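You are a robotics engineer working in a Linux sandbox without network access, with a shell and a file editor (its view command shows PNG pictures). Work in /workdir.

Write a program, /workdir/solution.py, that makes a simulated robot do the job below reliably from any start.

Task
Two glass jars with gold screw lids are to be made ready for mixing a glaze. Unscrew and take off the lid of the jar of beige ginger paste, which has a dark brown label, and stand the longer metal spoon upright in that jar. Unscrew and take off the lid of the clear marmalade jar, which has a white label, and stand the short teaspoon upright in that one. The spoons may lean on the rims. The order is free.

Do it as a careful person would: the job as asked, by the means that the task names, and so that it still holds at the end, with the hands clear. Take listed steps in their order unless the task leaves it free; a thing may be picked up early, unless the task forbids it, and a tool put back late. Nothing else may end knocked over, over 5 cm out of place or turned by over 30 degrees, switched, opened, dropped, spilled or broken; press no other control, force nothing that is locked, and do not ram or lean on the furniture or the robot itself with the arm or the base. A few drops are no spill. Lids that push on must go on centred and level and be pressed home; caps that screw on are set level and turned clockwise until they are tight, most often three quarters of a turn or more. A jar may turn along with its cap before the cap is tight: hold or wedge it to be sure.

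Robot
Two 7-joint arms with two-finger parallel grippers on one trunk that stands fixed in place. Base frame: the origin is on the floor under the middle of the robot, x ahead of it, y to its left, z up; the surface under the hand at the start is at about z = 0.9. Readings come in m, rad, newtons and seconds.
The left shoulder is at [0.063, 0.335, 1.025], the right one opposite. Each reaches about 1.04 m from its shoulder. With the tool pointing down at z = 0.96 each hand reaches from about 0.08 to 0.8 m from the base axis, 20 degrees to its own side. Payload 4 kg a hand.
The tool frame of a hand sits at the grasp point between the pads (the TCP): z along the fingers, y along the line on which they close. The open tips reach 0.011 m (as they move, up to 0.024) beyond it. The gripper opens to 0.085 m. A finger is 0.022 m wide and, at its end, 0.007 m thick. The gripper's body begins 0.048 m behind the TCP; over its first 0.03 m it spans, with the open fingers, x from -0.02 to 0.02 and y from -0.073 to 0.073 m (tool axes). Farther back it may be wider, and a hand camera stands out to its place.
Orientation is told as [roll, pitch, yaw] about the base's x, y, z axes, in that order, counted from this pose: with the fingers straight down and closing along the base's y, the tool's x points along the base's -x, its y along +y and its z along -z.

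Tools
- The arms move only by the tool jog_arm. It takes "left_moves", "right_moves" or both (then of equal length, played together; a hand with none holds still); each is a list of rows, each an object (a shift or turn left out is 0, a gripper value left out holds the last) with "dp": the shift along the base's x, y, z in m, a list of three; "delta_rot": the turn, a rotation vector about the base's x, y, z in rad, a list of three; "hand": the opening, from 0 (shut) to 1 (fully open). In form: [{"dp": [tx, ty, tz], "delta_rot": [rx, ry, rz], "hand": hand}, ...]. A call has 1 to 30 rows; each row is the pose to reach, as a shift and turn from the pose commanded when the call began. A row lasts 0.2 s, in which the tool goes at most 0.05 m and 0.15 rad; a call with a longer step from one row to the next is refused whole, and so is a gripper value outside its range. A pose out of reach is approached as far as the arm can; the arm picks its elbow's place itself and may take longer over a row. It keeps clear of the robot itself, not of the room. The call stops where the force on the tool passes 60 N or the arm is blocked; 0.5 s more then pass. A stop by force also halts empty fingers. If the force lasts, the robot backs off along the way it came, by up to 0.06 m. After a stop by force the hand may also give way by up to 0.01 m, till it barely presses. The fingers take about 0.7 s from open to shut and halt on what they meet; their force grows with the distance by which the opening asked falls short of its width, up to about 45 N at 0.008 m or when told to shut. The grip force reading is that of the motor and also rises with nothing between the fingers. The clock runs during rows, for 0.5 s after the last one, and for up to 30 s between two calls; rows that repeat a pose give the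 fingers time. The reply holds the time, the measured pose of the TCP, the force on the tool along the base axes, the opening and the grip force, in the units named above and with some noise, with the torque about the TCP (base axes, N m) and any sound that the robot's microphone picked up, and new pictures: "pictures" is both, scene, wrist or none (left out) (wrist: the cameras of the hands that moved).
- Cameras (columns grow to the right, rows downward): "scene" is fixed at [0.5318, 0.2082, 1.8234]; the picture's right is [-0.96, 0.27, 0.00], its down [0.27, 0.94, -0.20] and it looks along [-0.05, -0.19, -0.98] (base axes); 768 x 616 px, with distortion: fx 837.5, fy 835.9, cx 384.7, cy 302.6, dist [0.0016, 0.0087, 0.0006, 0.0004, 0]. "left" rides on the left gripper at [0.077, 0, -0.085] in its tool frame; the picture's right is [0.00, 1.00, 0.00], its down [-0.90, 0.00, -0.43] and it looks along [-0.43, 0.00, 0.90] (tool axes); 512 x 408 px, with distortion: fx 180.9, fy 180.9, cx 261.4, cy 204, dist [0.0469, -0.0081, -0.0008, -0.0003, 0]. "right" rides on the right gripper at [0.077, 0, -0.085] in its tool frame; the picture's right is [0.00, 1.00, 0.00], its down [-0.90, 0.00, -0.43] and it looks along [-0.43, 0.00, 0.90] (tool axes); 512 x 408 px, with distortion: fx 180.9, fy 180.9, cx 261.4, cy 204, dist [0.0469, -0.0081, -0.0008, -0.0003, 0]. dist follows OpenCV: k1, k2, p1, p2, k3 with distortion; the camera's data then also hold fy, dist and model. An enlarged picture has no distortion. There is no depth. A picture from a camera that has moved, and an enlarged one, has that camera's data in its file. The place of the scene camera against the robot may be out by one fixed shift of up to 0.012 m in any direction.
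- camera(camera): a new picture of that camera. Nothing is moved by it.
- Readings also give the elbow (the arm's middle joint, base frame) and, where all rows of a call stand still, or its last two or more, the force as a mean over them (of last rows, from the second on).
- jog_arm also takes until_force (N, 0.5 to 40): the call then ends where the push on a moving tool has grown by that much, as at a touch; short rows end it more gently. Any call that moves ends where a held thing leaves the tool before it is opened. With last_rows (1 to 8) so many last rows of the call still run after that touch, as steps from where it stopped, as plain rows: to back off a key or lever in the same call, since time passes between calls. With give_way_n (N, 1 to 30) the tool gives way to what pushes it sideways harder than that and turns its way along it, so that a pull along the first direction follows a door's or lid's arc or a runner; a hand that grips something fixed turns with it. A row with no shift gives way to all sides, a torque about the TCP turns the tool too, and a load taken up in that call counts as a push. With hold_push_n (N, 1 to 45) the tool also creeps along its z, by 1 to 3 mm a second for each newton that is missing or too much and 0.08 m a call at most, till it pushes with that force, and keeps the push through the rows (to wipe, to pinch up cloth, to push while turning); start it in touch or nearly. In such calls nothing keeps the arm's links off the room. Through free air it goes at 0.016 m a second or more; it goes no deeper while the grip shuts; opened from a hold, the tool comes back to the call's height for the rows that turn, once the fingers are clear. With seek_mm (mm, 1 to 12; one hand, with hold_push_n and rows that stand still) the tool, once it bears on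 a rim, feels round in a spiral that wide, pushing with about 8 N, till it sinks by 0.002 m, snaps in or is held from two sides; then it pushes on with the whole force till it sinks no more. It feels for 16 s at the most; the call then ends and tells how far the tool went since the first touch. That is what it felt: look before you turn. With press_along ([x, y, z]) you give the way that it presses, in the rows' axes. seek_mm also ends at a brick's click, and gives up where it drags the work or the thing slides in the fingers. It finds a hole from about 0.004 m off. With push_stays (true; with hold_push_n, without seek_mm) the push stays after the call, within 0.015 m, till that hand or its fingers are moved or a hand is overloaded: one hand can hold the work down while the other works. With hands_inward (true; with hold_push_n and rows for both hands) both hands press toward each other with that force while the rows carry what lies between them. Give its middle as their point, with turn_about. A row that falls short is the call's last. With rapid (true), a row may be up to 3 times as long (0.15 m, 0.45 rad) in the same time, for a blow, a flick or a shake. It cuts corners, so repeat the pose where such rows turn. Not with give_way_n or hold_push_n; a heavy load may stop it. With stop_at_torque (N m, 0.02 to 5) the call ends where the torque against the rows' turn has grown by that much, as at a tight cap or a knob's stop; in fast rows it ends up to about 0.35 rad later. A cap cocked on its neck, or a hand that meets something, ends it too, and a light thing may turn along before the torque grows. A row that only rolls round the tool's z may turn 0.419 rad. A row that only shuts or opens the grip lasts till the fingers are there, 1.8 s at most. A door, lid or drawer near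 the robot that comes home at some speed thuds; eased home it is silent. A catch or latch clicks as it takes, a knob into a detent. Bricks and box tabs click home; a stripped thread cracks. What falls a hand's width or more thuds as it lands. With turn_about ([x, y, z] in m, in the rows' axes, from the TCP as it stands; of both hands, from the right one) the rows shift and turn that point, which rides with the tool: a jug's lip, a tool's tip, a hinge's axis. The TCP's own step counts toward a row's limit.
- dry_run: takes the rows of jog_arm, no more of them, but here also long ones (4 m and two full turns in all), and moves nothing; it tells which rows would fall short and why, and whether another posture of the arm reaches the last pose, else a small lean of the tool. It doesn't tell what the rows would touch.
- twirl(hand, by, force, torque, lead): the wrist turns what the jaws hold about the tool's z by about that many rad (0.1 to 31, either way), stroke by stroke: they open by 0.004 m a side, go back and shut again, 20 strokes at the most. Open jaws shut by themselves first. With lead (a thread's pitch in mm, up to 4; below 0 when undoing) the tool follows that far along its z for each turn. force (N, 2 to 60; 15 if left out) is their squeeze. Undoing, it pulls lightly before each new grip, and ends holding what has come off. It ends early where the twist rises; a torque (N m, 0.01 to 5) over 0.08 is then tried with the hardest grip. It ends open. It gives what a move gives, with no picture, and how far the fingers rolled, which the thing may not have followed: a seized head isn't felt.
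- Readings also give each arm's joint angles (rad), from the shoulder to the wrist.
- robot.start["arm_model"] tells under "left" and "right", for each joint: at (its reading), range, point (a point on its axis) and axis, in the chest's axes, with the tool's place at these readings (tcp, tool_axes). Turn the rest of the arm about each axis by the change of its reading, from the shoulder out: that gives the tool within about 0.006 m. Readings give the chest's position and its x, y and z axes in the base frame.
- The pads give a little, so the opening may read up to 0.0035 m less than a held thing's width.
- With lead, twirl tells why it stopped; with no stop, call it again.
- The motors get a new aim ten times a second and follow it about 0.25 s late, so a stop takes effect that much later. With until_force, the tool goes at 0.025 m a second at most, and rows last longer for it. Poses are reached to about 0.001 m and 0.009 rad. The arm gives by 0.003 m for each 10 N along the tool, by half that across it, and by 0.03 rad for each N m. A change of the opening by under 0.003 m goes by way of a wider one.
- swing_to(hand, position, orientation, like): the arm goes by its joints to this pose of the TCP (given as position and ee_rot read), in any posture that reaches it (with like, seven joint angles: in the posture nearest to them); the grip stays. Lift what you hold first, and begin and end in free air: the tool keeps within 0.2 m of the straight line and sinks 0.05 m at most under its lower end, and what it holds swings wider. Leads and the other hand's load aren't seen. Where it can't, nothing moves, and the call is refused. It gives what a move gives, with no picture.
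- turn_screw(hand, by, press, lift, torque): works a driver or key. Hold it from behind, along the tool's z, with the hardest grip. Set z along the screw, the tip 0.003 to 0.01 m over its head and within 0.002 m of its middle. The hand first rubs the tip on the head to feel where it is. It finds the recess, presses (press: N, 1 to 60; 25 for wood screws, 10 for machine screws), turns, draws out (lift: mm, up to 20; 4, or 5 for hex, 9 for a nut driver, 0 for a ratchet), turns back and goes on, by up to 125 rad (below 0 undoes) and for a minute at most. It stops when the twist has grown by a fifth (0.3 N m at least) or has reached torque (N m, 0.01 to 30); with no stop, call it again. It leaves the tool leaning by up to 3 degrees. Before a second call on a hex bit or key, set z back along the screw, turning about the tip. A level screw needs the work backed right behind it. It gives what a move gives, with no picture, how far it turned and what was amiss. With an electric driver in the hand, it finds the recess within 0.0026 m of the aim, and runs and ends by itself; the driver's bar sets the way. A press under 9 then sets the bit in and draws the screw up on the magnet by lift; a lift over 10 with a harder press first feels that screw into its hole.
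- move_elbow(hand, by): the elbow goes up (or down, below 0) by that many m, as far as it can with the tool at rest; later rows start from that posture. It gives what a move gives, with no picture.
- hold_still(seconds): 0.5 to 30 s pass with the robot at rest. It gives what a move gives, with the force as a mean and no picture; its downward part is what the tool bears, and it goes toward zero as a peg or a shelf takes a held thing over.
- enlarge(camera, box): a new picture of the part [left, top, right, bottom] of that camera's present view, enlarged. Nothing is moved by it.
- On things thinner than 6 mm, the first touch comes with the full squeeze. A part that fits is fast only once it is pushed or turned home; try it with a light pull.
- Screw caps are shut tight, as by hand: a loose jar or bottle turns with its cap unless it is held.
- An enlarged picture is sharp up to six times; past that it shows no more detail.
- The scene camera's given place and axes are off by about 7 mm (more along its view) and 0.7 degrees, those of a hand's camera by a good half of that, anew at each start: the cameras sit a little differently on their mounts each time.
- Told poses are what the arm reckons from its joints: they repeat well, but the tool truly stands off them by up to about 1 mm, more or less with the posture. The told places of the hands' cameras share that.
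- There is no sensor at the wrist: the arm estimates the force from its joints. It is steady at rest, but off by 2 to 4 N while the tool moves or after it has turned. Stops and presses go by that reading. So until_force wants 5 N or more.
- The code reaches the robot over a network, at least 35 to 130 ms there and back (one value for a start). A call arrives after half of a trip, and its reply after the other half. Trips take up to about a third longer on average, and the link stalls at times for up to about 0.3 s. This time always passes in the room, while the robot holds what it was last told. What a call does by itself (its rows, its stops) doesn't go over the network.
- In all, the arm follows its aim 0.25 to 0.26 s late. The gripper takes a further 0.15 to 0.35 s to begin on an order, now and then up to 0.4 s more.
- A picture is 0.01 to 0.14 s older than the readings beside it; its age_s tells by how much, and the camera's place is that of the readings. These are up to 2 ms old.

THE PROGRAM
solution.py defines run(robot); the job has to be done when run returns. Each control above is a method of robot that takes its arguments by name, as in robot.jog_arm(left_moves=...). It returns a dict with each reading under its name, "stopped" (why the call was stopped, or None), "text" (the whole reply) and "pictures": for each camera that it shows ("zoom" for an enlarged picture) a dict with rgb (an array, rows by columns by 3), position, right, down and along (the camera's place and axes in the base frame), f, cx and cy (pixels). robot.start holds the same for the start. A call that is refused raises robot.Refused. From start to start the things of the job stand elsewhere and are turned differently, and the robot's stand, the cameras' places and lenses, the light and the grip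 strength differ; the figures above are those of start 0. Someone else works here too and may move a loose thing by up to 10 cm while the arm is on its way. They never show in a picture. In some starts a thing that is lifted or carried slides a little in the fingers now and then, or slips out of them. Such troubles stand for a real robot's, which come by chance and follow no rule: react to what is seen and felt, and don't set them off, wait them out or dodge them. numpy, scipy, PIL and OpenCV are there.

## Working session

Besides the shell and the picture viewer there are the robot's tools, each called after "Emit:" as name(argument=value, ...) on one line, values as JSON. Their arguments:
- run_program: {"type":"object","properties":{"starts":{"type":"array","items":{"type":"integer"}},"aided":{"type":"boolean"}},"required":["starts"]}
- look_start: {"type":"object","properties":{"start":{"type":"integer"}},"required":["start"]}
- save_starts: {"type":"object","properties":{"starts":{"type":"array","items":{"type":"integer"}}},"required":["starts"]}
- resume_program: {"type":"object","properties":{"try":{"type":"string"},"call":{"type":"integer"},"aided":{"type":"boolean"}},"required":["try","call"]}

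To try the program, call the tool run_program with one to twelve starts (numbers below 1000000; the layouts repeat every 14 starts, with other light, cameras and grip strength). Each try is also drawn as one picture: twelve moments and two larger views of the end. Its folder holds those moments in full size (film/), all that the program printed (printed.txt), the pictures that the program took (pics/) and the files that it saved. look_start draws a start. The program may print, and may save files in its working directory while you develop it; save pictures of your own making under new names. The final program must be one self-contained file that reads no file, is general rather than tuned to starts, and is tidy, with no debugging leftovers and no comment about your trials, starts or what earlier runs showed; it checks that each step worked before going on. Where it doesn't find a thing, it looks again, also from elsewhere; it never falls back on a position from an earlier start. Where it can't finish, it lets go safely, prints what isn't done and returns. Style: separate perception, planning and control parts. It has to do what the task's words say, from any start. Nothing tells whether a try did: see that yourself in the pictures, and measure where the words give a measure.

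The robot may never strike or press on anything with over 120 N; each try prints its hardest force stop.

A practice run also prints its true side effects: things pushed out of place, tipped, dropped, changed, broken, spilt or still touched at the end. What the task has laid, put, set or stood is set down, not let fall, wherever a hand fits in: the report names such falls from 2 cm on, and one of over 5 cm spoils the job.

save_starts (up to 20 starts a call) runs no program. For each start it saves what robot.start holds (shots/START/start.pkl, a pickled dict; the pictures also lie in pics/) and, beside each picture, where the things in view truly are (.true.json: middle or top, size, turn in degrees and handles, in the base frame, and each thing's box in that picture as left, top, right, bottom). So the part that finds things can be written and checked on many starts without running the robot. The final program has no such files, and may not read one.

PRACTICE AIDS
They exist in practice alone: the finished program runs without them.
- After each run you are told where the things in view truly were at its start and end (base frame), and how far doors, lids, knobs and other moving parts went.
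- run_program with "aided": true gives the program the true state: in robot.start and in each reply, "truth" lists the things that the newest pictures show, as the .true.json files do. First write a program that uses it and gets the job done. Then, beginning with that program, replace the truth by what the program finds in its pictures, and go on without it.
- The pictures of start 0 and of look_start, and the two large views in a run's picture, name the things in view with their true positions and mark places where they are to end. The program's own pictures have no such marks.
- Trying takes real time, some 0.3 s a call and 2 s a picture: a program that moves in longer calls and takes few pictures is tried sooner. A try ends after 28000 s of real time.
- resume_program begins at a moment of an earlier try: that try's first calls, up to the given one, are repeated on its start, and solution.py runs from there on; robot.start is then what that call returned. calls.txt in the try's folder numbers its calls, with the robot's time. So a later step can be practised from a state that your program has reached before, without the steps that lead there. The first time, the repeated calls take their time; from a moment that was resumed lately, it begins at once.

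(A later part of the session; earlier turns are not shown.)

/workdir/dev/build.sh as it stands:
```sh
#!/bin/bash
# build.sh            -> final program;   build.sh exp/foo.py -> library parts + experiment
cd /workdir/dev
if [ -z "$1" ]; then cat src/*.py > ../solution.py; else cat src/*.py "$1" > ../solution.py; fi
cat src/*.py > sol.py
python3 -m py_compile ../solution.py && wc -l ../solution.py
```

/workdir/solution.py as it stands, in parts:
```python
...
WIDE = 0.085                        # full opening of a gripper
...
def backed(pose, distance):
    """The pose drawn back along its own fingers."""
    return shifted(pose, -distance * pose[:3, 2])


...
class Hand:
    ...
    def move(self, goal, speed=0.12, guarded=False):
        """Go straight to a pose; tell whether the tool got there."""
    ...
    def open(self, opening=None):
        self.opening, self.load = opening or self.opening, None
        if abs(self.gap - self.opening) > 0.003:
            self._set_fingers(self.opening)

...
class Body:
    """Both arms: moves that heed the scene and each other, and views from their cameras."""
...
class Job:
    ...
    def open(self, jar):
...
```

```bash
cd /workdir/dev/src && cat 30_hand.py 32_body.py 40_looking.py
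```

```text
# ======================================================================================
# Control
# ======================================================================================

GUARD = 12.0        # the push (N) that ends a move close to things


class Hand:
    """One arm with its gripper and camera."""

    def __init__(self, robot, side, readings):
        self.robot, self.side, self.readings = robot, side, readings
        self.arm = Arm(robot.start, side)
        self.aim = self.pose            # the commanded pose, from which rows are counted
        self.mount_error = None         # true less told place of the camera, in the tool frame
        self.opening = WIDE             # to which the fingers go when they let go
        self.engaged = False            # whether the fingers may be round something
        self.load = None
        self._least_gap = 0.0           # under which the load is gone
        picture = robot.start["pictures"][side]
        self._picture_size = np.array(picture["rgb"].shape[1::-1])
        self._projection = np.array([[picture["f"], 0, picture["cx"]], [0, picture["f"], picture["cy"]], [0, 0, 1]]
                                    ) @ [picture["right"], picture["down"], picture["along"]] @ self.aim[:3, :3]

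    @property
    def pose(self):
        pose = np.eye(4)
        pose[:3, :3] = Rotation.from_euler("xyz", self._read("ee_rot")).as_matrix() @ TOOL_DOWN
        pose[:3, 3] = self._read("position")
        return pose

    @property
    def joints(self):
        return self._read("joint angles")

    @property
    def gap(self):
        return float(self._read("finger_gap"))

    def tool_balls(self):
        return np.vstack([hand_balls(self.gap)] + ([self.load.balls()] if self.load else []))

    def balls(self):
        return self.arm.balls(self.joints[None], self.tool_balls())

    def _read(self, name):
        return np.array(self.readings[f"{self.side}_{name}"])

    def _call(self, control, **arguments):
        try:
            reply = getattr(self.robot, control)(**arguments)
        except self.robot.Refused as refusal:
            raise Setback(f"{control} was refused: {refusal}") from None
        self.readings.update(reply)
        return reply

    def _arrived(self, goal, reply):
        """Note the new commanded pose; tell whether the call ran to its goal."""
        miss = np.linalg.inv(goal) @ self.pose
        arrived = (not reply["stopped"] and np.linalg.norm(miss[:3, 3]) < 0.012
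                   and Rotation.from_matrix(miss[:3, :3]).magnitude() < 0.08)
        self.aim = goal if arrived else self.pose
        self.check_load()
        return arrived

    def _fell_short(self):
        return Setback(f"the {self.side} hand fell short: {self.readings['stopped'] or 'out of reach'}")

    def move(self, goal, speed=0.12, guarded=False):
        """Go straight to a pose; tell whether the tool got there."""
        shift = goal[:3, 3] - self.aim[:3, 3]
        turn = Rotation.from_matrix(goal[:3, :3] @ self.aim[:3, :3].T).as_rotvec()
        count = int(np.ceil(max(np.linalg.norm(shift) / (0.2 * speed), np.linalg.norm(turn) / 0.12, 1)))
        if count > 30:
            halfway = shifted(turned(self.aim, turn / 2, self.aim[:3, 3]), shift / 2)
            return self.move(halfway, speed, guarded) and self.move(goal, speed, guarded)
        rows = [{"dp": list(shift * share), "delta_rot": list(turn * share)}
                for share in np.arange(1, count + 1) / count]
        guard = {"until_force": GUARD} if guarded else {}
        return self._arrived(goal, self._call("jog_arm", **{f"{self.side}_moves": rows}, **guard))

    def go(self, goal, speed=0.12, guarded=False):
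        """Go straight to a pose that has to be reached."""
        if not self.move(goal, speed, guarded):
            raise self._fell_short()

    def swing(self, joints):
        """Go by the joints to a posture, in legs short enough to keep to the straight way."""
        start = self.joints
        legs = int(np.ceil(max(np.abs(joints - start)[:6].max() / 0.8, 1)))
        for posture in np.linspace(start, joints, legs + 1)[1:]:
            goal = self.arm.forward(posture[None])[0][0]
            angles = Rotation.from_matrix(goal[:3, :3] @ TOOL_DOWN).as_euler("xyz")
            reply = self._call("swing_to", hand=self.side, position=list(goal[:3, 3]),
                               orientation=list(angles), like=list(posture))
            if not self._arrived(goal, reply):
                raise self._fell_short()

    def _set_fingers(self, opening):
        reply = self._call("jog_arm", **{f"{self.side}_moves": [{"hand": opening / WIDE}]})
        if reply["stopped"]:
            self.aim = self.pose

    def open(self, opening=None):
        self.opening, self.load = opening or self.opening, None
        if abs(self.gap - self.opening) > 0.003:
            self._set_fingers(self.opening)

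    def shut(self):
        """Shut the fingers; give the gap at which they end."""
        self._set_fingers(0.0)
        return self.gap

    def shut_on(self, name, least, most):
        if not least < self.shut() < most:
            raise Setback(f"the {self.side} hand did not get hold of the {name} (gap {self.gap:.4f})")

    def carry(self, load):
        self.load, self._least_gap = load, max(self.gap - 0.008, 0.0015)

    def check_load(self):
        if self.load and self.gap < self._least_gap:
            name, self.load = self.load.name, None
            raise Setback(f"the {name} slipped out of the {self.side} hand")

    def let_go(self, opening=None):
        """Open the fingers and draw them back."""
        self.open(opening)
        self.engaged = False
        self.go(backed(self.aim, 0.065), guarded=True)

    def picture(self, point=None, size=None):
        """The camera's whole picture, or an enlarged one of a patch of this size round a point."""
        if point is not None:
            column, row, depth = self._projection @ (transform(np.linalg.inv(self.pose), point[None])[0] - CAMERA)
            half = self._picture_size * max(0.22 * size / max(depth, 0.01), 0.09)
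            if (2 * half < 0.9 * self._picture_size).all():
                middle = np.clip(np.array([column, row]) / depth, half, self._picture_size - half)
                box = [int(value) for value in (*(middle - half), *(middle + half))]
                return self._call("enlarge", camera=self.side, box=box)["pictures"]["zoom"]
        return self._call("camera", camera=self.side)["pictures"][self.side]


class Body:
    """Both arms: moves that heed the scene and each other, and views from their cameras."""

    def __init__(self, robot):
        readings = dict(robot.start)
        self.hands = {side: Hand(robot, side, readings) for side in SIDES}
        self.planner = Planner({side: hand.arm for side, hand in self.hands.items()})

    def other(self, hand):
        return self.hands[OTHER[hand.side]]

    def travel(self, hand, posture):
        if np.abs(posture - hand.joints).max() > 0.03:
            for stop in self.planner.route(hand.side, hand.joints, posture, hand.tool_balls(),
                                           self.other(hand).balls()):
                hand.swing(stop)

    def park(self, hand):
        self.travel(hand, self.planner.parked[hand.side])

    def park_both(self):
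        """Park the arms in whichever order is possible."""
        first, second = self.hands.values()
        with suppress(Setback):
            self.park(first)
        self.park(second)
        self.park(first)

    def begin(self, way):
        """Bring a hand to the first pose of its way."""
        hand = self.hands[way.side]
        self.travel(hand, way.postures[0])
        hand.go(way.poses[0])
        return hand

    def reach(self, way, steps, opening, look):
        """Go so many steps along a way, each after a look; give the hand and the way's corrected poses.

        `look` tells how the thing has moved from where the way was planned for."""
        self.hands[way.side].open(opening)
        hand = self.begin(way)
        for step in range(1, steps + 1):
            poses = look(hand) @ way.poses
            hand.engaged = True
            hand.go(poses[step], guarded=True)
        return hand, poses

    def put_down(self, hand, keep_away=()):
        """Set a hand's load on a free patch of counter; give the place."""
        way = plan_putting_down(self.planner, hand.side, hand.joints, hand.load,
                                self.other(hand).balls(), keep_away)
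        self.begin(way)
        hand.engaged = True
        hand.move(way.poses[1], guarded=True)
        place = at_height((hand.pose @ hand.load.pose)[:3, 3], COUNTER)
        hand.let_go()
        return place

    def shot(self, hand, point=None, size=None):
        """A picture, the tool's pose, and the balls that cover the robot in it."""
        picture = hand.picture(point, size)
        other, fingers = self.other(hand), finger_balls(hand.gap)
        centres, radii = other.arm.balls(other.joints[None], hand_balls(other.gap))
        return picture, hand.pose, (np.vstack([centres[0], transform(hand.pose, fingers[:, :3])]),
                                    np.concatenate([radii, fingers[:, 3]]))

    @staticmethod
    def view_of(hand, shot):
        picture, pose, balls = shot
        return View(picture, picture["position"] + pose[:3, :3] @ hand.mount_error, balls)

    def view(self, hand, point, size):
        return self.view_of(hand, self.shot(hand, point, size))


# ======================================================================================
# The job: looking for its things
# ======================================================================================

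# Where the left tool is held, with the wrist leaning back by the tilt, to see the counter and what is over it.
COUNTER_STATIONS = 0.35, [(0.35, 0.32, 1.22), (0.41, 0.27, 1.21), (0.36, 0.21, 1.2), (0.44, 0.18, 1.22),
                          (0.48, 0.12, 1.2), (0.41, 0.1, 1.22), (0.36, 0.05, 1.2), (0.45, 0.03, 1.21)]
WALL_STATIONS = 1.3, [(0.45, 0.06, 1.33), (0.46, 0.1, 1.39), (0.45, 0.15, 1.31), (0.46, 0.21, 1.37),
                      (0.45, 0.26, 1.3)]


class Lookout:
    """Finds the jars, the spoons and all that is in the way, and keeps their places up to date."""

    def __init__(self, body, jars):
        self.body, self.jars = body, jars
        self._surveys = 0

    def survey(self):
        """Look the whole counter over with the empty hands, each time from a little elsewhere."""
        offset = 0.02 * min(self._surveys, 1) * (heading(2.4 * self._surveys) + UP)
        self._surveys += 1
        hands = [hand for hand in self.body.hands.values() if not hand.load]
        from_above, from_ahead = zip(*(self._views_of(hand, offset) for hand in hands))
        self._find_jars(sum(from_above + from_ahead, []))
        if len(hands) == 2:
            cloud = without_specks(np.vstack([point_cloud(views) for views in from_above + from_ahead]))
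            border = counter_border(cloud)
            self._find_spoons(sum(from_above, []), border)
            self.body.planner.scene = Scene(cloud, border, self.jars)

    def _hold_at(self, hand, position, tilt, by_joints):
        pose = leaning_pose(position, np.pi, tilt)
        if by_joints:
            self.body.travel(hand, hand.arm.solve(pose[None, None])[0][0, 0])
        hand.go(pose, speed=0.2)

    def _views_of(self, hand, offset):
        hand.open(WIDE)
        groups = []
        for tilt, stations in (COUNTER_STATIONS, WALL_STATIONS):
            groups.append([])
            for index, station in enumerate(stations):
                self._hold_at(hand, mirrored(hand.side, station + offset), tilt, by_joints=index == 0)
                groups[-1].append(self.body.shot(hand))
        if hand.mount_error is None:
            hand.mount_error = find_mount_error([shot[0] for shot in sum(groups, [])], hand.pose, hand.gap)
        self.body.park(hand)
        return [[self.body.view_of(hand, shot) for shot in shots] for shots in groups]

    def _find_jars(self, views):
        """The taller jar first: the smaller one's outline may also fit on parts of it."""
        taken = [jar.place for jar in self.jars if not jar.undone()]
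        for jar in sorted(self.jars, key=lambda jar: -jar.rim):
            if jar.undone():
                place = find_jar(views, jar, taken)
                jar.place = jar.place if place is None else place
                taken += [] if place is None else [place]

    def _find_spoons(self, views, border):
        """The longer spoon first, for the same reason. Each likely place gets a closer look."""
        taken = []
        for spoon in sorted((jar.spoon for jar in self.jars), key=lambda spoon: -spoon.length):
            spoon.pose, best = None, 0.5
            for guess in [] if spoon.standing else spoon_candidates(views, border, spoon):
                middle = transform(guess, spoon.point(0.5)[None])[0]
                if best > 0.62 or (taken and cdist([middle], taken).min() < 0.02):
                    continue
                hand = self.body.hands["left" if middle[1] > -0.1 else "right"]
                self.body.park(self.body.other(hand))
                station = np.clip(middle + (-0.1, 0, 0.3), (0.35, -0.35, 1.2), (0.48, 0.35, 1.2))
                self._hold_at(hand, station, COUNTER_STATIONS[0], by_joints=True)
                pose, score = fit_spoon([self.body.view(hand, middle, 0.23)], spoon, guess, UP, 0.018, 0.15)
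                if score > best:
                    spoon.pose, best = pose, score
            if spoon.pose is not None:
                taken += list(transform(spoon.pose, spoon.balls()[:, :3]))
        self.body.park_both()

    def look_at_jar(self, hand, jar):
        view = self.body.view(hand, jar.place + 0.7 * jar.rim * UP, 0.15)
        place, score = fit_jar([view], jar, jar.place, jar.closed)
        if score < 0.3:
            raise Setback(f"the {jar.name} is not to be seen where it was")
        jar.place = place

    def jar_tracker(self, jar):
        """A look that tells how the jar has moved from where it is now."""
        first = jar.place

        def look(hand):
            self.look_at_jar(hand, jar)
            return small_move(shifted(np.eye(4), first), shifted(np.eye(4), jar.place), jar.name)
        return look

    def spoon_tracker(self, spoon):
        """A look that tells how the lying spoon has moved from where it is now."""
        first = spoon.pose

        def look(hand):
            view = self.body.view(hand, transform(spoon.pose, spoon.point(0.45)[None])[0], 1.25 * spoon.length)
            pose, score = fit_spoon([view], spoon, spoon.pose, UP, 0.008, 0.08)
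            if score < 0.4:
                raise Setback(f"the {spoon.name} is not to be seen where it lay")
            spoon.pose = pose
            return small_move(first, pose, spoon.name)
        return look

    def look_at_held(self, holder, spoon, hands):
        """See with these hands whether the spoon has slid or swung between the holder's pads."""
        holder.check_load()
        pose = holder.pose @ holder.load.pose
        middle = transform(pose, spoon.point(0.45)[None])[0]
        views = [self.body.view(hand, middle, 1.25 * spoon.length) for hand in hands]
        pose, score = fit_spoon(views, spoon, pose, holder.pose[:3, 1], 0.014, 0.15)
        if score > 0.4:
            holder.load.pose = np.linalg.inv(holder.pose) @ pose

    def sees_standing(self, watch, jar):
        """Look from the poses of a watching way whether a spoon's handle rises from the jar."""
        hand, views = self.begin_watching(watch), []
        for pose in watch.poses:
            hand.go(pose)
            views.append(self.body.view(hand, at_height(jar.place, jar.top + 0.03), 0.16))
        self.body.park(hand)
        return sees_handle(point_cloud(views), self.body.planner.scene, jar)

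    def begin_watching(self, watch):
        self.body.hands[watch.side].open(WIDE)
        return self.body.begin(watch)


def small_move(first, second, name):
    """The move from one pose of a thing to another, if it is so small that the planned ways still hold."""
    move = second @ np.linalg.inv(first)
    if (np.linalg.norm((second - first)[:3, 3]) > 0.02
            or Rotation.from_matrix(move[:3, :3]).magnitude() > 0.25):
        raise Setback(f"the {name} has been moved")
    return move
```

```bash
cd /workdir/dev && cat src/42_job.py exp/debug.py lg.py t_plan.py data.py
```

```text
# ======================================================================================
# The job: its steps
# ======================================================================================

class Job:
    TRIES_IN_A_ROW = 3      # for one jar, before the other has its turn
    MOST_TRIES = 9          # for each jar

    def __init__(self, robot):
        self.body, self.jars = Body(robot), jars_of_the_job()
        self.planner, self.lookout = self.body.planner, Lookout(self.body, self.jars)

    def do(self):
        """Work until both jars are ready or the tries are used up; give what is not done."""
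        setbacks = {jar.name: 0 for jar in self.jars}
        up_to_date = False
        while pending := [jar for jar in self.jars if jar.undone() and setbacks[jar.name] < self.MOST_TRIES]:
            jar = min(pending, key=lambda jar: setbacks[jar.name] // self.TRIES_IN_A_ROW)
            try:
                if not up_to_date:
                    self.clear_hands(keep=setbacks[jar.name] % self.TRIES_IN_A_ROW > 0)
                    self.lookout.survey()
                    up_to_date = True
                self.prepare(jar)
            except Setback as setback:
                print(f"setback: {setback}")
                setbacks[jar.name] += 1
                self.planner.variety = 0.5 * (setbacks[jar.name] - 1)
                up_to_date = False
        for _ in range(self.TRIES_IN_A_ROW):
            with suppress(Setback):
                self.clear_hands(keep=False)
                break
        return [step for jar in self.jars for step in jar.undone()]

    def clear_hands(self, keep):
        """Let go of everything gently and park. With `keep`, a spoon that is ready to be stood stays held."""
        hands = self.body.hands.values()
        for hand in hands:
            with suppress(Setback):
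                hand.check_load()
        for hand in hands:
            if hand.engaged and not hand.load:
                with suppress(Setback):
                    hand.let_go()
        for hand in hands:
            if hand.load and not (keep and hand.load.tip_up):
                with suppress(Setback):
                    self.body.park(self.body.other(hand))
                self.body.put_down(hand)
        self.body.park_both()

    def prepare(self, jar):
        if jar.place is None:
            raise Setback(f"the {jar.name} is not to be seen")
        if jar.closed:
            self.open(jar)
        if jar.home is not None:
            self.put_back(jar)
        if not jar.spoon.standing:
            self.stand_spoon(jar)

    # ---------------------------------------------------------------- jars

    def open(self, jar):
        try:
            twisting, holding = plan_opening(self.planner, jar)
        except Setback:
            spot = plan_work_spot(self.planner, jar)
            jar.home = jar.place if jar.home is None else jar.home
            self.carry(jar, spot)
            twisting, holding = plan_opening(self.planner, jar)
        look = self.lookout.jar_tracker(jar)
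        holder, _ = self.body.reach(holding, 3, WIDE, look)
        self.grip_jar(holder, jar)
        twister, poses = self.body.reach(twisting, 1, WIDE, look)
        self.unscrew(twister, poses[1:-1], poses[-1], jar)
        holder.let_go()
        with suppress(Setback):
            self.body.park(holder)
        if twister.load:
            in_use = [other.place for other in self.jars if other.closed and other.place is not None]
            in_use += [] if jar.home is None else [jar.home, (jar.home + jar.place) / 2]
            jar.lid_place = self.body.put_down(twister, in_use)
        jar.closed = False
        self.body.park_both()
        print(f"the {jar.name} is open")

    @staticmethod
    def grip_jar(hand, jar):
        """Shut a hand on the jar's body, which draws the jar to the middle between the pads."""
        hand.shut_on(jar.name, 2 * jar.radius - 0.007, 2 * jar.radius + 0.003)
        across = hand.pose[:3, 1] * (1, 1, 0)
        jar.place = jar.place - across * ((jar.place - hand.pose[:3, 3]) @ across)

    @staticmethod
    def unscrew(hand, stroke, lifted, jar):
        """Turn the lid stroke by stroke until a light pull lifts it off the jar, which the other hand holds."""
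        sweep = Rotation.from_matrix(stroke[-1, :3, :3] @ stroke[0, :3, :3].T).magnitude()
        for _ in range(int(4 * np.pi / sweep)):
            hand.shut_on("lid", 2 * jar.lid_radius - 0.003, 2 * jar.lid_radius + 0.003)
            for pose in stroke[1:]:
                hand.go(pose)
            gap = hand.gap
            if hand.move(lifted, guarded=True) and hand.gap > gap - 0.003:
                underside = shifted(np.eye(4), jar.place + (jar.lid_bottom - 0.004) * UP)
                hand.carry(Load("lid", np.linalg.inv(stroke[0]) @ underside, jar.lid_balls()))
                hand.engaged = False
                return
            hand.open()
            for pose in stroke[::-1]:
                hand.go(pose)
        raise Setback(f"the lid of the {jar.name} does not come off")

    def put_back(self, jar):
        """Carry the jar home, but for a finger's breadth that keeps it off its neighbours."""
        away = jar.place - jar.home
        if np.linalg.norm(away) > 0.025:
            self.carry(jar, jar.home + 0.01 * away / np.linalg.norm(away))
        jar.home = None

    def carry(self, jar, goal):
        way = plan_carrying(self.planner, jar, goal)
        hand, _ = self.body.reach(way, 2, WIDE, self.lookout.jar_tracker(jar))
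        self.grip_jar(hand, jar)
        start, down = hand.aim, shifted(hand.aim, goal - jar.place)
        try:
            hand.go(shifted(start, 0.007 * UP), speed=0.04)
            hand.go(shifted(down, 0.007 * UP), guarded=True)
        finally:
            jar.place = at_height(jar.place + (hand.pose - start)[:3, 3], COUNTER)
            hand.move(shifted(hand.aim, (start - hand.aim)[2, 3] * UP), guarded=True)
        hand.let_go()
        self.lookout.look_at_jar(hand, jar)
        self.body.park(hand)

    # ---------------------------------------------------------------- spoons

    def stand_spoon(self, jar):
        spoon = jar.spoon
        carrier = next((hand for hand in self.body.hands.values() if hand.load), None)
        if carrier is None and spoon.pose is not None:
            picking, style, standing = plan_spoon(self.planner, jar)
            carrier = self.hand_over(self.pick(spoon, picking), spoon, style, standing)
        if carrier:
            watch = self.lower_into(carrier, jar)
        else:
            watch = plan_watch(self.planner, jar)
        spoon.standing = self.lookout.sees_standing(watch, jar)
        if not spoon.standing:
            raise Setback(f"the {spoon.name} is not to be seen in the {jar.name}")
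        print(f"the {spoon.name} stands in the {jar.name}")

    def pick(self, spoon, way):
        hand, poses = self.body.reach(way, 3, PICK_OPENING, self.lookout.spoon_tracker(spoon))
        hand.shut_on(spoon.name, 0.025 * spoon.length, 0.013)
        hand.carry(Load(spoon.name, np.linalg.inv(hand.aim) @ spoon.pose, spoon.balls()))
        spoon.pose, hand.engaged = None, False
        hand.go(poses[4], speed=0.05)
        return hand

    def hand_over(self, giver, spoon, style, standing):
        """Pass the spoon to the other hand, which can hold it by the very end; give that hand."""
        offer, taking = plan_hand_over(self.planner, giver.side, giver.joints, giver.load, spoon, style, standing)
        self.body.begin(offer)
        planned = giver.aim @ giver.load.pose

        def look(hand):
            self.lookout.look_at_held(giver, spoon, [giver, hand])
            return giver.aim @ giver.load.pose @ np.linalg.inv(planned)

        taker, _ = self.body.reach(taking, 2, TAKE_OPENING, look)
        giver.check_load()
        taker.shut_on(spoon.name, 0.0015, 0.009)
        taker.carry(Load(spoon.name, np.linalg.inv(taker.aim) @ giver.aim @ giver.load.pose, spoon.balls(), 0.45))
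        taker.engaged = False
        giver.let_go()
        self.body.park(giver)
        return taker

    def lower_into(self, hand, jar):
        """Stand the held spoon in the jar, watched by the other hand; give the watching way."""
        standing, watch = plan_watched_standing(self.planner, hand.side, jar, hand.load)
        facing = bearing((standing.poses[0] @ hand.load.pose)[:3, 2])
        look = self.lookout.jar_tracker(jar)
        self.body.begin(standing)
        watcher = self.lookout.begin_watching(watch)
        for step in (0, 1):
            look(watcher)
            self.lookout.look_at_held(hand, jar.spoon, [watcher])
            poses = standing_poses(jar, facing, np.linalg.inv(hand.load.pose))
            hand.go(poses[step], guarded=True)
        hand.engaged = True
        if not hand.move(poses[2], guarded=True) and hand.pose[2, 3] > poses[2][2, 3] + 0.015:
            hand.go(poses[0], speed=0.05)
            raise Setback(f"the {jar.spoon.name} met something on its way into the {jar.name}")
        hand.let_go(PICK_OPENING)
        self.body.park(hand)
        return watch


def run(robot):
    undone = Job(robot).do()
    print("not done: " + "; ".join(undone) if undone else "both jars are ready")


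# ---------------- debugging wrapper (practice only)
import pickle, time as _time
_LOG=[]; _ST={'rd':None,'truth':{}}; _F=open('log.txt','w')
def _say(*a):
    print(f"{_ST['rd']['time']:.0f}s #{_ST.get('n',0)}",*a,file=_F,flush=True)
_NAMES={'marmalade jar':'orange marmalade jar','ginger paste jar':'ginger paste jar','teaspoon':'teaspoon','long spoon':'spoon'}
_call0=Hand._call
def _call(self,control,**a):
    _ST['rd']=self.readings; _ST['n']=_ST.get('n',0)+1
    r=_call0(self,control,**a)
    _ST['truth'].update({t['name']:dict(t,at=self.readings['time']) for t in r.get('truth',[])})
    if r.get('stopped'): _say('STOP',self.side,control,r['stopped'][:150])
    for l in r['text'].split('\n'):
        if 'sound' in l.lower() or 'heard' in l.lower(): _say('SOUND',l[:100])
    return r
Hand._call=_call
def _bare(vs):
    import copy
    out=[copy.copy(v) for v in vs]
    for v in out: v._edges={}; v.sight=v.sight.astype(np.float16)
    return [v.__dict__ for v in out]
_fj=fit_jar
def fit_jar(views,jar,place,closed,reach=0.012):
    p,s=_fj(views,jar,place,closed,reach); t=_ST['truth'].get(_NAMES[jar.name])
    _say('jar',jar.name[:4],'closed' if closed else 'open',len(views),f'score {s:.2f} shift',((p-place)[:2]*1000).round(1),'err',((p-t['centre'])[:2]*1000).round(1) if t else None)
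    _LOG.append(dict(kind='jar',name=jar.name,views=_bare(views),guess=place,closed=closed,result=p,score=s,truth=dict(_ST['truth']),time=_ST['rd']['time']))
    return p,s
_fs=fit_spoon
def fit_spoon(views,spoon,pose,normal,reach,swing):
    p,s=_fs(views,spoon,pose,normal,reach,swing); t=_ST['truth'].get(_NAMES[spoon.name])
    def e(P): return (P[:3,:3].T@((P@[spoon.length/2,0,.0475*spoon.length,1])[:3]-t['centre'])*1000).round(0) if t else None
    _say('spoon',spoon.name[:4],'lying' if normal is UP else 'held',len(views),f'score {s:.2f} turn {np.degrees(Rotation.from_matrix(p[:3,:3]@pose[:3,:3].T).magnitude()):.1f} err',e(pose),'->',e(p))
    _LOG.append(dict(kind='spoon',name=spoon.name,views=_bare(views),guess=pose,normal=np.array(normal),reach=reach,swing=swing,result=p,score=s,truth=dict(_ST['truth']),time=_ST['rd']['time']))
    return p,s
_pc=point_cloud
def point_cloud(views):
    _ST['pcv']=views; return _pc(views)
_sh=sees_handle
def sees_handle(cloud,scene,jar):
    r=_sh(cloud,scene,jar); t=_ST['truth'].get(_NAMES[jar.spoon.name]); _say('handle',r,len(cloud),t and (t['centre'],t['tilt'],t['foot_top_z']))
    _LOG.append(dict(kind='handle',name=jar.name,views=_bare(_ST['pcv']),cloud=cloud,place=jar.place,result=r,truth=dict(_ST['truth']),time=_ST['rd']['time']))
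    return r
_si=Scene.__init__
def _sinit(self,cloud,border,jars):
    _si(self,cloud,border,jars)
    _LOG.append(dict(kind='scene',cloud=cloud.astype('f4'),border=border,places=[j.place for j in jars],spoons=[j.spoon.pose for j in jars],truth=dict(_ST['truth']),time=_ST['rd']['time']))
Scene.__init__=_sinit
def _wrap(cls,name,show=lambda self,*a:''):
    f=getattr(cls,name)
    def g(self,*a,**k):
        if _ST['rd']: _say('>',name,show(self,*a))
        return f(self,*a,**k)
    setattr(cls,name,g)
def _desc(self,w,*a):
    z=w.poses[0][:3,2]; return f"{w.side} {w.poses[0][:3,3].round(3)} dir {np.degrees(bearing(-z)):.0f} tilt {np.degrees(np.arccos(np.clip(-z[2],-1,1))):.0f} cost {w.cost:.1f}"
_wrap(Body,'begin',_desc); _wrap(Lookout,'survey'); _wrap(Body,'put_down')
for _n in ('open','carry','pick','hand_over','lower_into','clear_hands'): _wrap(Job,_n)
_shut=Hand.shut
def _shut2(self):
    g=_shut(self); _say('shut',self.side,g,'F',self._read('ft_force')); return g
Hand.shut=_shut2
_S0=Setback.__init__
def _S1(self,*a):
    Exception.__init__(self,*a)
    if _ST['rd']: _say('SETBACK',*a)
Setback.__init__=_S1
_run=run
def run(robot):
    t=_time.time()
    try: _run(robot)
    finally:
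        _say('end; real',round(_time.time()-t)); pickle.dump(dict(log=_LOG,start={k:v for k,v in robot.start.items() if k!='pictures'}),open('log.pkl','wb'))
from data import *
import sol
from sol import *
def log(run): return pickle.load(open(f'/workdir/runs/{run}/log.pkl','rb'))['log']
def mk(ds):
    out=[]
    for d in ds:
        v=View.__new__(View); v.__dict__.update(d); v.sight=v.sight.astype('f4'); v._edges={}; out.append(v)
    return out
TN={'marmalade jar':'orange marmalade jar','ginger paste jar':'ginger paste jar','teaspoon':'teaspoon','long spoon':'spoon'}
def tplace(e): return at_height(e['truth'][TN[e['name']]]['centre'],COUNTER)
def draw(im,v,pts,col=(255,0,0),k=1):
    px,d=v.project(pts.reshape(-1,3))
    for p in px:
        if abs(p)<5000: cv2.circle(im,(int(round(p.real*k)),int(round(p.imag*k))),1,col,-1)
from data import *
from sol import *
DBG=1
def desc(w,i):
    P=w.poses[i]; z=P[:3,2]
    return f"{w.side[0]}[dir {np.degrees(np.arctan2(-z[1],-z[0])):.0f} tilt {np.degrees(np.arccos(np.clip(-z[2],-1,1))):.0f} cam{'^' if P[2,0]>=-1e-6 else 'v'} c{w.cost:.1f}]"
def setup(s):
    D=load(s); cloud,border,jars=pickle.load(open(f'found{s}.pkl','rb'))
    J=jars_of_the_job()
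    for a,b in zip(J,jars): a.place=b.place; a.spoon.pose=b.spoon.pose
    pl=Planner({k:Arm(D['start'],k) for k in SIDES}); pl.scene=Scene(cloud,border,J); return D,pl,J
def rt(pl,side,a,b,balls,oq,ob=None):
    t=time.time()
    try: n=len(pl.route(side,a,b,balls,pl.arms[OTHER[side]].balls(oq[None],hand_balls(WIDE) if ob is None else ob))); return str(n)+(f'({time.time()-t:.0f}s)' if time.time()-t>2 else '')
    except Setback:
        if DBG:
            arm=pl.arms[side]; oa=pl.arms[OTHER[side]].balls(oq[None],hand_balls(WIDE) if ob is None else ob); Q=np.linspace(a,b,15); c,r=arm.balls(Q,balls)
            print('   X',side,a.round(1),b.round(1),'\n    scene',(pl.scene.room(c,r)*1000).round(),'\n    other',(gap_between(c,r,*oa)*1000).round(),'\n    trunk',(gap_between(c,r,pl._trunk[:,:3],pl._trunk[:,3])*1000).round())
        return 'X'
def play(pl,J):
    P=pl.parked; W=hand_balls(WIDE)
    for jar in J:
        t=time.time(); line=f'  {jar.name[:4]} '; home=None
        try:
            try: tw,ho=plan_opening(pl,jar)
            except Setback:
                spot=plan_work_spot(pl,jar); c=plan_carrying(pl,jar,spot); line+=f'FETCH {spot[:2]} {desc(c,2)} r{rt(pl,c.side,P[c.side],c.postures[0],W,P[OTHER[c.side]])} '
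                home=jar.place; jar.place=spot; tw,ho=plan_opening(pl,jar)
            st=Rotation.from_matrix(tw.poses[4,:3,:3]@tw.poses[1,:3,:3].T).magnitude()
            line+=f'tw {desc(tw,1)} s{np.degrees(st):.0f} ho {desc(ho,-1)} r{rt(pl,ho.side,P[ho.side],ho.postures[0],W,P[tw.side])}{rt(pl,tw.side,P[tw.side],tw.postures[0],W,ho.postures[-1])}'
            jar.closed=False; F=np.eye(4); F[:3,3]=jar.place+(jar.lid_bottom-.004)*UP
            ld=Load('lid',np.linalg.inv(tw.poses[1])@F,jar.lid_balls()); B=np.vstack([W,ld.balls()])
            line+=f'{rt(pl,ho.side,ho.postures[0],P[ho.side],W,tw.postures[-1],B)}'
            away=[j.place for j in J if j.closed]+([home,(home+jar.place)/2] if home is not None else [])
            pd=plan_putting_down(pl,tw.side,tw.postures[-1],ld,None,away); line+=f'{rt(pl,tw.side,tw.postures[-1],pd.postures[0],B,P[ho.side])}'
            jar.lid_place=at_height(pd.poses[1,:3,3],COUNTER); line+=f' lid{jar.lid_place[:2]}'
            if home is not None:
                d=jar.place-home; goal=home+d/np.linalg.norm(d)*.008; c=plan_carrying(pl,jar,goal); line+=f' back {desc(c,2)}'; jar.place=goal
            print(line,f'{time.time()-t:.0f}s'); t=time.time(); line='       '
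            sp=jar.spoon; pick,style,stand=plan_spoon(pl,jar); g,k=pick.side,stand.side
            line+=f'pick {desc(pick,3)} r{rt(pl,g,P[g],pick.postures[0],hand_balls(.03),P[k])} slant {np.degrees(style[0]):.0f} {style[1]} '
            ld=Load(sp.name,np.linalg.inv(pick.poses[3])@sp.pose,sp.balls()); sp.pose=None; B=np.vstack([hand_balls(.007),ld.balls()])
            of,tk=plan_hand_over(pl,g,pick.postures[-1],ld,sp,style,stand); S=of.poses[0]@ld.pose
            line+=f'offer {of.poses[0,:3,3].round(2)} {desc(of,0)} {desc(tk,2)} r{rt(pl,g,pick.postures[-1],of.postures[0],B,P[k])}{rt(pl,k,P[k],tk.postures[0],hand_balls(.05),of.postures[0],B)}'
            ld=Load(sp.name,np.linalg.inv(tk.poses[2])@S,sp.balls(),.45); B=np.vstack([hand_balls(.004),ld.balls()])
            line+=f'{rt(pl,g,of.postures[1],P[g],hand_balls(.03),tk.postures[2],B)}'
            sd,wa=plan_watched_standing(pl,k,jar,ld)
            line+=f' in {desc(sd,2)} w {desc(wa,0)} r{rt(pl,k,tk.postures[2],sd.postures[0],B,P[g])}{rt(pl,g,P[g],wa.postures[0],W,sd.postures[0],B)}'; sp.standing=True
            line+=f'{rt(pl,k,sd.postures[-1],P[k],hand_balls(.03),wa.postures[0])}'
        except Setback as e: line+=f' !!! {e}'
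        print(line,f'{time.time()-t:.0f}s',flush=True)
if __name__=='__main__':
  for s in [int(a) for a in sys.argv[1:]] or FILES:
    D,pl,J=setup(s); print(s,'cupboard',pl.scene.cupboard); play(pl,J)
import sys,pickle,glob,time,re; sys.path.insert(0,'/workdir/dev')
import numpy as np, cv2
np.set_printoptions(precision=3,suppress=True,linewidth=170)
FILES={int(re.search(r'start(\d+)',f).group(1)):f for f in sorted(glob.glob('/workdir/runs/00[89]_start*/survey.pkl'))}
def load(s): return pickle.load(open(FILES[s],'rb'))
def show(ims,cols=3,f='/workdir/dev/v.png'):
    h=max(i.shape[0] for i in ims); w=max(i.shape[1] for i in ims)
    ims=[np.dstack([i]*3) if i.ndim==2 else i for i in ims]
    ims=[np.pad(np.clip(i,0,255).astype('u1'),((0,h-i.shape[0]),(0,w-i.shape[1]),(0,0))) for i in ims]
    ims+=[np.zeros_like(ims[0])]*(-len(ims)%cols)
    cv2.imwrite(f,np.vstack([np.hstack(ims[i:i+cols]) for i in range(0,len(ims),cols)])[...,::-1])
def views(D,s,tags=('near','far')):
    import sol
    E=pickle.load(open('/workdir/dev/mount.pkl','rb')); A={k:sol.Arm(D['start'],k) for k in sol.SIDES}; out=[]
    for x in D['shots']:
        if x['tag'] in tags:
            b=[A[k].balls(x['q'][k][None],sol.hand_balls(.085) if k!=x['side'] else sol.finger_balls(.085)) for k in sol.SIDES]
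            v=sol.View(x['pic'],x['pic']['position']+x['pose'][:3,:3]@E[s,x['side']],(np.vstack([c[0] for c,r in b]),np.concatenate([r for c,r in b])))
            v.tag=x['tag']; v.side=x['side']; out.append(v)
    return out
```

```bash
cd /workdir/runs/012_start0 && ls && head -120 log.txt | cut -c1-170
```

```text
calls.txt
film
film.png
log.pkl
log.txt
pics
printed.txt
solution.py
16s #3 > survey 
73s #65 jar ging closed 26 score 0.60 shift [0.3 1. ] err [-1.7 -0. ]
73s #65 jar marm closed 26 score 0.64 shift [-1.3 -0.4] err [-1.3 -0.4]
106s #68 spoon long lying 1 score 0.73 turn 1.2 err [ 1.  1. -0.] -> [ 1.  3. -0.]
114s #71 spoon teas lying 1 score 0.73 turn 1.9 err [ 1. -0. -0.] -> [ 2.  2. -0.]
119s #73 > open 
119s #73 > begin left [0.418 0.032 0.993] dir 60 tilt 68 cost 1.7
131s #77 jar marm closed 1 score 0.66 shift [0.4 0.4] err [-0.9 -0. ]
133s #79 jar marm closed 1 score 0.63 shift [ 0.4 -0.3] err [-0.5 -0.3]
134s #81 jar marm closed 1 score 0.79 shift [-0.1 -1.4] err [-0.6 -1.7]
138s #83 shut left 0.0705 F [ 0.8  0.6 -0.6]
138s #83 > begin right [ 0.359 -0.051  1.077] dir -150 tilt 15 cost 2.0
143s #87 jar marm closed 1 score 1.13 shift [2.2 1.2] err [ 1.1 -0.3]
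149s #89 shut right 0.0603 F [-0.5  2.1  2.2]
153s #93 STOP right jog_arm stopped in row 1 (right hand): the force on the tool changed by as much as was asked; the commanded pose now lies on the row's line, as far al
161s #99 shut right 0.0612 F [0.2 0.8 0.6]
166s #103 STOP right jog_arm stopped in row 1 (right hand): the force on the tool changed by as much as was asked; the commanded pose now lies on the row's line, as far a
173s #109 shut right 0.0609 F [-0.8 -4.5  3.2]
178s #113 STOP right jog_arm stopped in row 2 (right hand): the force on the tool changed by as much as was asked; the commanded pose now lies on the row's line, as far a
185s #119 shut right 0.0603 F [ 1.5 -4.3  5.5]
190s #123 STOP right jog_arm stopped in row 2 (right hand): the force on the tool changed by as much as was asked; the commanded pose now lies on the row's line, as far a
198s #129 shut right 0.0609 F [-3.2 -5.5 10. ]
208s #135 SETBACK the left hand fell short: out of reach
208s #135 > clear_hands 
216s #137 > put_down 
216s #137 > begin right [0.42  0.13  0.972] dir -105 tilt 15 cost 1.5
232s #145 > survey 
285s #207 jar ging closed 26 score 0.61 shift [0.1 0.6] err [-1.9 -0.4]
285s #207 jar marm closed 26 score 0.44 shift [-0.6  1. ] err [-1.6  2. ]
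318s #210 spoon long lying 1 score 0.72 turn 1.2 err [ 1.  1. -0.] -> [ 3.  3. -0.]
326s #213 spoon teas lying 1 score 0.73 turn 2.1 err [ 1. -0. -0.] -> [ 2.  3. -0.]
331s #215 > open 
331s #215 > begin left [0.39  0.038 0.993] dir 75 tilt 68 cost 1.8
343s #219 jar marm closed 1 score 0.53 shift [4.3 4.1] err [2.7 6. ]
344s #221 jar marm closed 1 score 0.41 shift [ 4.2 -2.8] err [6.9 3.2]
346s #223 jar marm closed 1 score 0.62 shift [-0.5  3.3] err [6.5 6.6]
350s #225 shut left 0.0711 F [ 0.  -0.3  0.8]
350s #225 > begin right [ 0.355 -0.058  1.077] dir -135 tilt 15 cost 1.9
355s #229 jar marm closed 1 score 1.05 shift [ 0.8 -6.9] err [3.5 1.6]
360s #231 shut right 0.0552 F [-0.5  1.2 -0.1]
360s #231 SETBACK the right hand did not get hold of the lid (gap 0.0552)
360s #231 > clear_hands 
380s #238 > survey 
437s #300 jar ging closed 26 score 0.63 shift [-0.1  0.2] err [-2.1 -0.8]
437s #300 jar marm closed 26 score 0.45 shift [-1.  1.] err [-1.  1.]
470s #303 spoon long lying 1 score 0.75 turn 1.1 err [ 1.  1. -0.] -> [ 1.  3. -0.]
478s #307 spoon teas lying 1 score 0.18 turn 10.9 err [576.  -6.  -0.] -> [553. -89.  -0.]
485s #312 spoon teas lying 1 score 0.72 turn 1.9 err [ 1. -0. -0.] -> [ 2.  2. -0.]
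490s #314 > open 
490s #314 > begin left [0.395 0.034 0.993] dir 75 tilt 68 cost 2.0
501s #318 jar marm closed 1 score 0.51 shift [5.8 5.5] err [4.8 6.4]
503s #320 jar marm closed 1 score 0.41 shift [ 1.6 -2.9] err [6.4 3.5]
505s #322 jar marm closed 1 score 0.64 shift [1.7 4.8] err [8.1 8.3]
508s #324 shut left 0.0705 F [-0.7 -0.4 -0.6]
508s #324 > begin right [ 0.36  -0.062  1.077] dir -135 tilt 15 cost 2.1
512s #327 jar marm closed 1 score 1.06 shift [-0.1 -8.2] err [3.1 3. ]
518s #329 shut right 0.0543 F [-1.8 -1.2 -1.5]
518s #329 SETBACK the right hand did not get hold of the lid (gap 0.0543)
518s #329 > clear_hands 
537s #336 > survey 
591s #398 jar ging closed 26 score 0.63 shift [-0.3  0.3] err [-2.3 -0.7]
591s #398 jar marm closed 26 score 0.41 shift [ 0.8 -1.4] err [-0.2 -0.4]
624s #401 spoon long lying 1 score 0.73 turn 1.2 err [ 1.  1. -0.] -> [ 3.  3. -0.]
631s #404 spoon teas lying 1 score 0.71 turn 2.2 err [ 1. -0. -0.] -> [ 2.  2. -0.]
636s #406 > open 
636s #406 > begin left [0.606 0.027 0.98 ] dir 75 tilt 76 cost 1.4
646s #410 jar ging closed 1 score 0.71 shift [1.8 0.5] err [-0.5 -0.2]
648s #412 jar ging closed 1 score 0.67 shift [ 0.  -0.4] err [-0.5 -0.6]
650s #414 jar ging closed 1 score 0.73 shift [0.  0.2] err [-0.5 -0.4]
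653s #416 shut left 0.0741 F [ 0.2 -1.5 -0.1]
653s #416 > begin right [ 0.553 -0.075  1.094] dir -150 tilt 30 cost 2.8
657s #419 jar ging closed 1 score 0.85 shift [-0.4 -0.1] err [-0.4 -0.7]
662s #421 shut right 0.0687 F [0.6 0.1 2.8]
667s #425 STOP right jog_arm stopped in row 1 (right hand): the force on the tool changed by as much as was asked; the commanded pose now lies on the row's line, as far a
675s #431 shut right 0.0687 F [ 3.6 -1.2 -0.7]
693s #439 > put_down 
693s #439 > begin right [0.66 0.13 0.97] dir -105 tilt 30 cost 1.6
710s #447 > pick 
712s #448 > begin left [0.471 0.266 1.015] dir 175 tilt 15 cost 0.7
716s #451 spoon long lying 1 score 0.79 turn 0.1 err [ 3.  3. -0.] -> [ 1.  1. -0.]
718s #453 spoon long lying 1 score 0.74 turn 0.1 err [ 1.  1. -0.] -> [ 1.  1. -0.]
720s #455 spoon long lying 1 score 0.76 turn 0.3 err [ 1.  1. -0.] -> [ 1.  0. -0.]
723s #457 shut left 0.0072 F [-0.1 -0.8 -0.9]
724s #458 > hand_over 
724s #458 > begin left [0.594 0.28  1.018] dir 120 tilt 55 cost 2.3
734s #462 > begin right [0.577 0.19  1.132] dir -134 tilt 53 cost 0.7
741s #467 spoon long held 2 score 0.39 turn 0.0 err [0. 0. 0.] -> [-0.  0. -1.]
743s #470 spoon long held 2 score 0.43 turn 2.2 err [0. 0. 0.] -> [-3.  0. -5.]
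747s #472 shut right 0.0036 F [-0.6  3.1  1.4]
756s #476 > lower_into 
756s #476 > begin right [ 0.585 -0.068  1.233] dir -150 tilt 50 cost 0.8
763s #480 > begin left [0.541 0.109 1.051] dir 105 tilt 65 cost -0.3
771s #484 jar ging open 1 score 0.33 shift [ 1.5 -8.4] err [ 1.2 -7.1]
771s #485 spoon long held 1 score 0.55 turn 4.8 err [-4. -1.  3.] -> [3. 5. 3.]
773s #487 jar ging open 1 score 0.30 shift [  1.3 -21. ] err [  2.5 -28.1]
773s #487 SETBACK the ginger paste jar has been moved
773s #487 > clear_hands 
785s #491 > survey 
813s #522 jar ging open 13 score 0.37 shift [-0.2  1. ] err [-10.2  10. ]
813s #522 jar marm closed 13 score 0.51 shift [0.6 0.9] err [-2.4  3.9]
813s #522 > lower_into 
813s #522 > begin right [ 0.564 -0.066  1.226] dir -150 tilt 55 cost 0.6
820s #525 > begin left [0.531 0.118 1.051] dir 105 tilt 65 cost -0.6
828s #529 jar ging open 1 score 0.34 shift [ 11.2 -16.8] err [ 1.1 -6.8]
828s #529 SETBACK the ginger paste jar has been moved
828s #529 > clear_hands 
841s #533 > survey 
869s #564 jar ging open 13 score 0.35 shift [-0.5  1.1] err [-10.5  14.1]
869s #564 jar marm closed 13 score 0.47 shift [-1.   1.3] err [-2.   4.3]
869s #564 > lower_into 
869s #564 > begin right [ 0.564 -0.062  1.226] dir -150 tilt 55 cost 0.7
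876s #567 > begin left [0.575 0.128 1.051] dir 90 tilt 65 cost -0.4
884s #571 jar ging open 1 score 0.39 shift [ 7.8 20.9] err [-2.7 35. ]
884s #571 SETBACK the ginger paste jar has been moved
884s #571 > clear_hands 
892s #573 > put_down 
892s #573 > begin right [0.601 0.237 1.026] dir -148 tilt 75 cost 2.6
915s #583 > survey 
972s #646 jar ging open 26 score 0.27 shift [0.9 0.5] err [144.9  17.5]
972s #646 jar marm closed 26 score 0.41 shift [0.4 0.1] err [-0.6  1.1]
```

```bash
cd /workdir/runs/012_start0 && sed -n 85,140p calls.txt | cut -c1-260
```

```text
85 142.5 s swing_to
86 143.3 s jog_arm
87 143.3 s enlarge
88 146.8 s jog_arm
89 148.6 s jog_arm
90 149.8 s jog_arm
91 150.9 s jog_arm
92 152.0 s jog_arm
93 153.3 s jog_arm
94 154.4 s jog_arm
95 155.3 s jog_arm
96 156.4 s jog_arm
97 157.6 s jog_arm
98 158.7 s jog_arm
99 160.7 s jog_arm
100 162.0 s jog_arm
101 163.1 s jog_arm
102 164.3 s jog_arm
103 165.6 s jog_arm
104 166.9 s jog_arm
105 167.7 s jog_arm
106 168.8 s jog_arm
107 169.9 s jog_arm
108 171.1 s jog_arm
109 172.9 s jog_arm
110 174.1 s jog_arm
111 175.2 s jog_arm
112 176.3 s jog_arm
113 177.9 s jog_arm
114 179.2 s jog_arm
115 179.9 s jog_arm
116 181.1 s jog_arm
117 182.3 s jog_arm
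118 183.4 s jog_arm
119 185.3 s jog_arm
120 186.5 s jog_arm
121 187.7 s jog_arm
122 188.8 s jog_arm
123 190.5 s jog_arm
124 191.8 s jog_arm
125 192.6 s jog_arm
126 193.7 s jog_arm
127 194.9 s jog_arm
128 196.0 s jog_arm
129 197.8 s jog_arm
130 199.0 s jog_arm
131 200.1 s jog_arm
132 201.2 s jog_arm
133 203.2 s jog_arm
134 204.3 s jog_arm
135 207.5 s jog_arm
136 211.6 s swing_to
137 215.6 s swing_to
138 217.1 s swing_to
139 219.3 s swing_to
140 220.0 s jog_arm
```

```bash
cd /workdir/dev && cat > exp/r12.py <<'EOF'


def run(robot):
    body=Body(robot); L,R=body.hands['left'],body.hands['right']
    def st(tag):
        r=body.hands['left'].readings
        print(tag,round(r['time'],1),'L',np.round(r['left_position'],4),np.round(r['left_ee_rot'],3),r['left_ft_force'],r['left_finger_gap'],'R',np.round(r['right_position'],4),r['right_ft_force'],r['right_finger_gap'],r.get('stopped'))
        print('   q',L.joints, [ (t['name'],t['centre'],t.get('turn')) for t in r.get('truth',[]) if 'marm' in t['name']])
    st('begin')
    L.open(WIDE); st('opened'); print(L.readings['text'][:600])
    a=L.aim; print(L.move(backed(L.aim,0.065),guarded=True)); st('backed'); print(L.readings['text'][:900]); print(backed(a,.065)[:3,3])
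EOF
cat > build_raw.sh <<'EOF'
#!/bin/bash
cd /workdir/dev; cat src/*.py "$1" > ../solution.py
EOF
./build.sh exp/r12.py; grep -n "^def run" ../solution.py
```

```text
1710 ../solution.py
1697:def run(robot):
1702:def run(robot):
```

Emit:
resume_program(try="012_start0", call=133, aided=true)

```text
start 0: the program crashed; ended at 203 s after 0 calls; force stops 0; side effects: jam jar is still touched; jam jar/cap is still touched; picture: runs/013_start0/film.png
truly, at the start (base frame, m): ginger paste jar middle [0.586, -0.057, 0.962], turned 157.0 degrees; spoon middle [0.495, 0.267, 0.909], turned -5.0 degrees; orange marmalade jar middle [0.376, -0.042, 0.951], turned 160.0 degrees; teaspoon middle [0.437, 0.046, 0.907], turned 2.0 degrees; batter tub lid middle [0.473, -0.385, 1.105], turned -90.0 degrees; yellow citrus reamer middle [0.574, -0.187, 1.03], turned -90.0 degrees; lid middle [0.376, -0.042, 0.999], turned 160.0 degrees; batter tub middle [0.473, -0.385, 1.003], turned -90.0 degrees; juicer cup middle [0.566, -0.187, 0.961], turned -90.0 degrees; gold jar lid middle [0.586, -0.057, 1.022], turned 157.0 degrees; steel milk jug middle [0.669, -0.236, 0.947], turned -150.0 degrees; hand soap pump middle [0.725, -0.036, 1.091], slid to -0.0 (shut 0.0, open 0.012); front lid clip middle [0.788, -0.116, 1.1], turned to 0.0 degrees (shut 0.0, open 110.0); spare tub lid middle [0.627, -0.559, 1.107], turned -90.0 degrees; hand soap bottle middle [0.733, -0.04, 0.986], turned -65.0 degrees; spare tub middle [0.627, -0.562, 1.004], turned -90.0 degrees
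truly, at the end (base frame, m): ginger paste jar middle [0.586, -0.057, 0.962], turned 157.0 degrees; spoon middle [0.495, 0.267, 0.909], turned -5.0 degrees; ginger jar top [0.586, -0.057, 0.905], turned 157.0 degrees; orange marmalade jar middle [0.377, -0.046, 0.971], turned 166.0 degrees; teaspoon middle [0.437, 0.046, 0.907], turned 2.0 degrees; lid middle [0.378, -0.04, 1.046], turned 103.0 degrees; gold jar lid middle [0.586, -0.057, 1.022], turned 157.0 degrees; juicer cup middle [0.566, -0.187, 0.961], turned -90.0 degrees; yellow citrus reamer middle [0.574, -0.187, 1.03], turned -90.0 degrees; hand soap pump middle [0.725, -0.036, 1.091], slid to -0.0 (shut 0.0, open 0.012); batter tub middle [0.473, -0.385, 1.003], turned -90.0 degrees; steel milk jug middle [0.669, -0.236, 0.947], turned -150.0 degrees; hand soap bottle middle [0.733, -0.04, 0.986], turned -65.0 degrees; front lid clip middle [0.788, -0.116, 1.1], turned to 0.0 degrees (shut 0.0, open 110.0)
truly, parts that move: hand soap pump slides from 0 (shut) to 12 (open) mm: -0 at the start, -0 to -0 on the way, -0 at the end; front lid clip turns from 0 (shut) to 110 (open) degrees: 0 at the start, 0 to 0 on the way, 0 at the end; right wall cupboard door turns from 0 (shut) to 108 (open) degrees: 0 at the start, 0 to 0 on the way, 0 at the end
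Traceback (most recent call last):
  File "solution.py", line 1703, in run
    body=Body(robot); L,R=body.hands['left'],body.hands['right']
  File "solution.py", line 1285, in __init__
    self.hands = {side: Hand(robot, side, readings) for side in SIDES}
                        ~~~~^^^^^^^^^^^^^^^^^^^^^^^
  File "solution.py", line 1156, in __init__
    picture = robot.start["pictures"][side]
              ~~~~~~~~~~~~~~~~~~~~~~~^^^^^^
KeyError: 'left'
```

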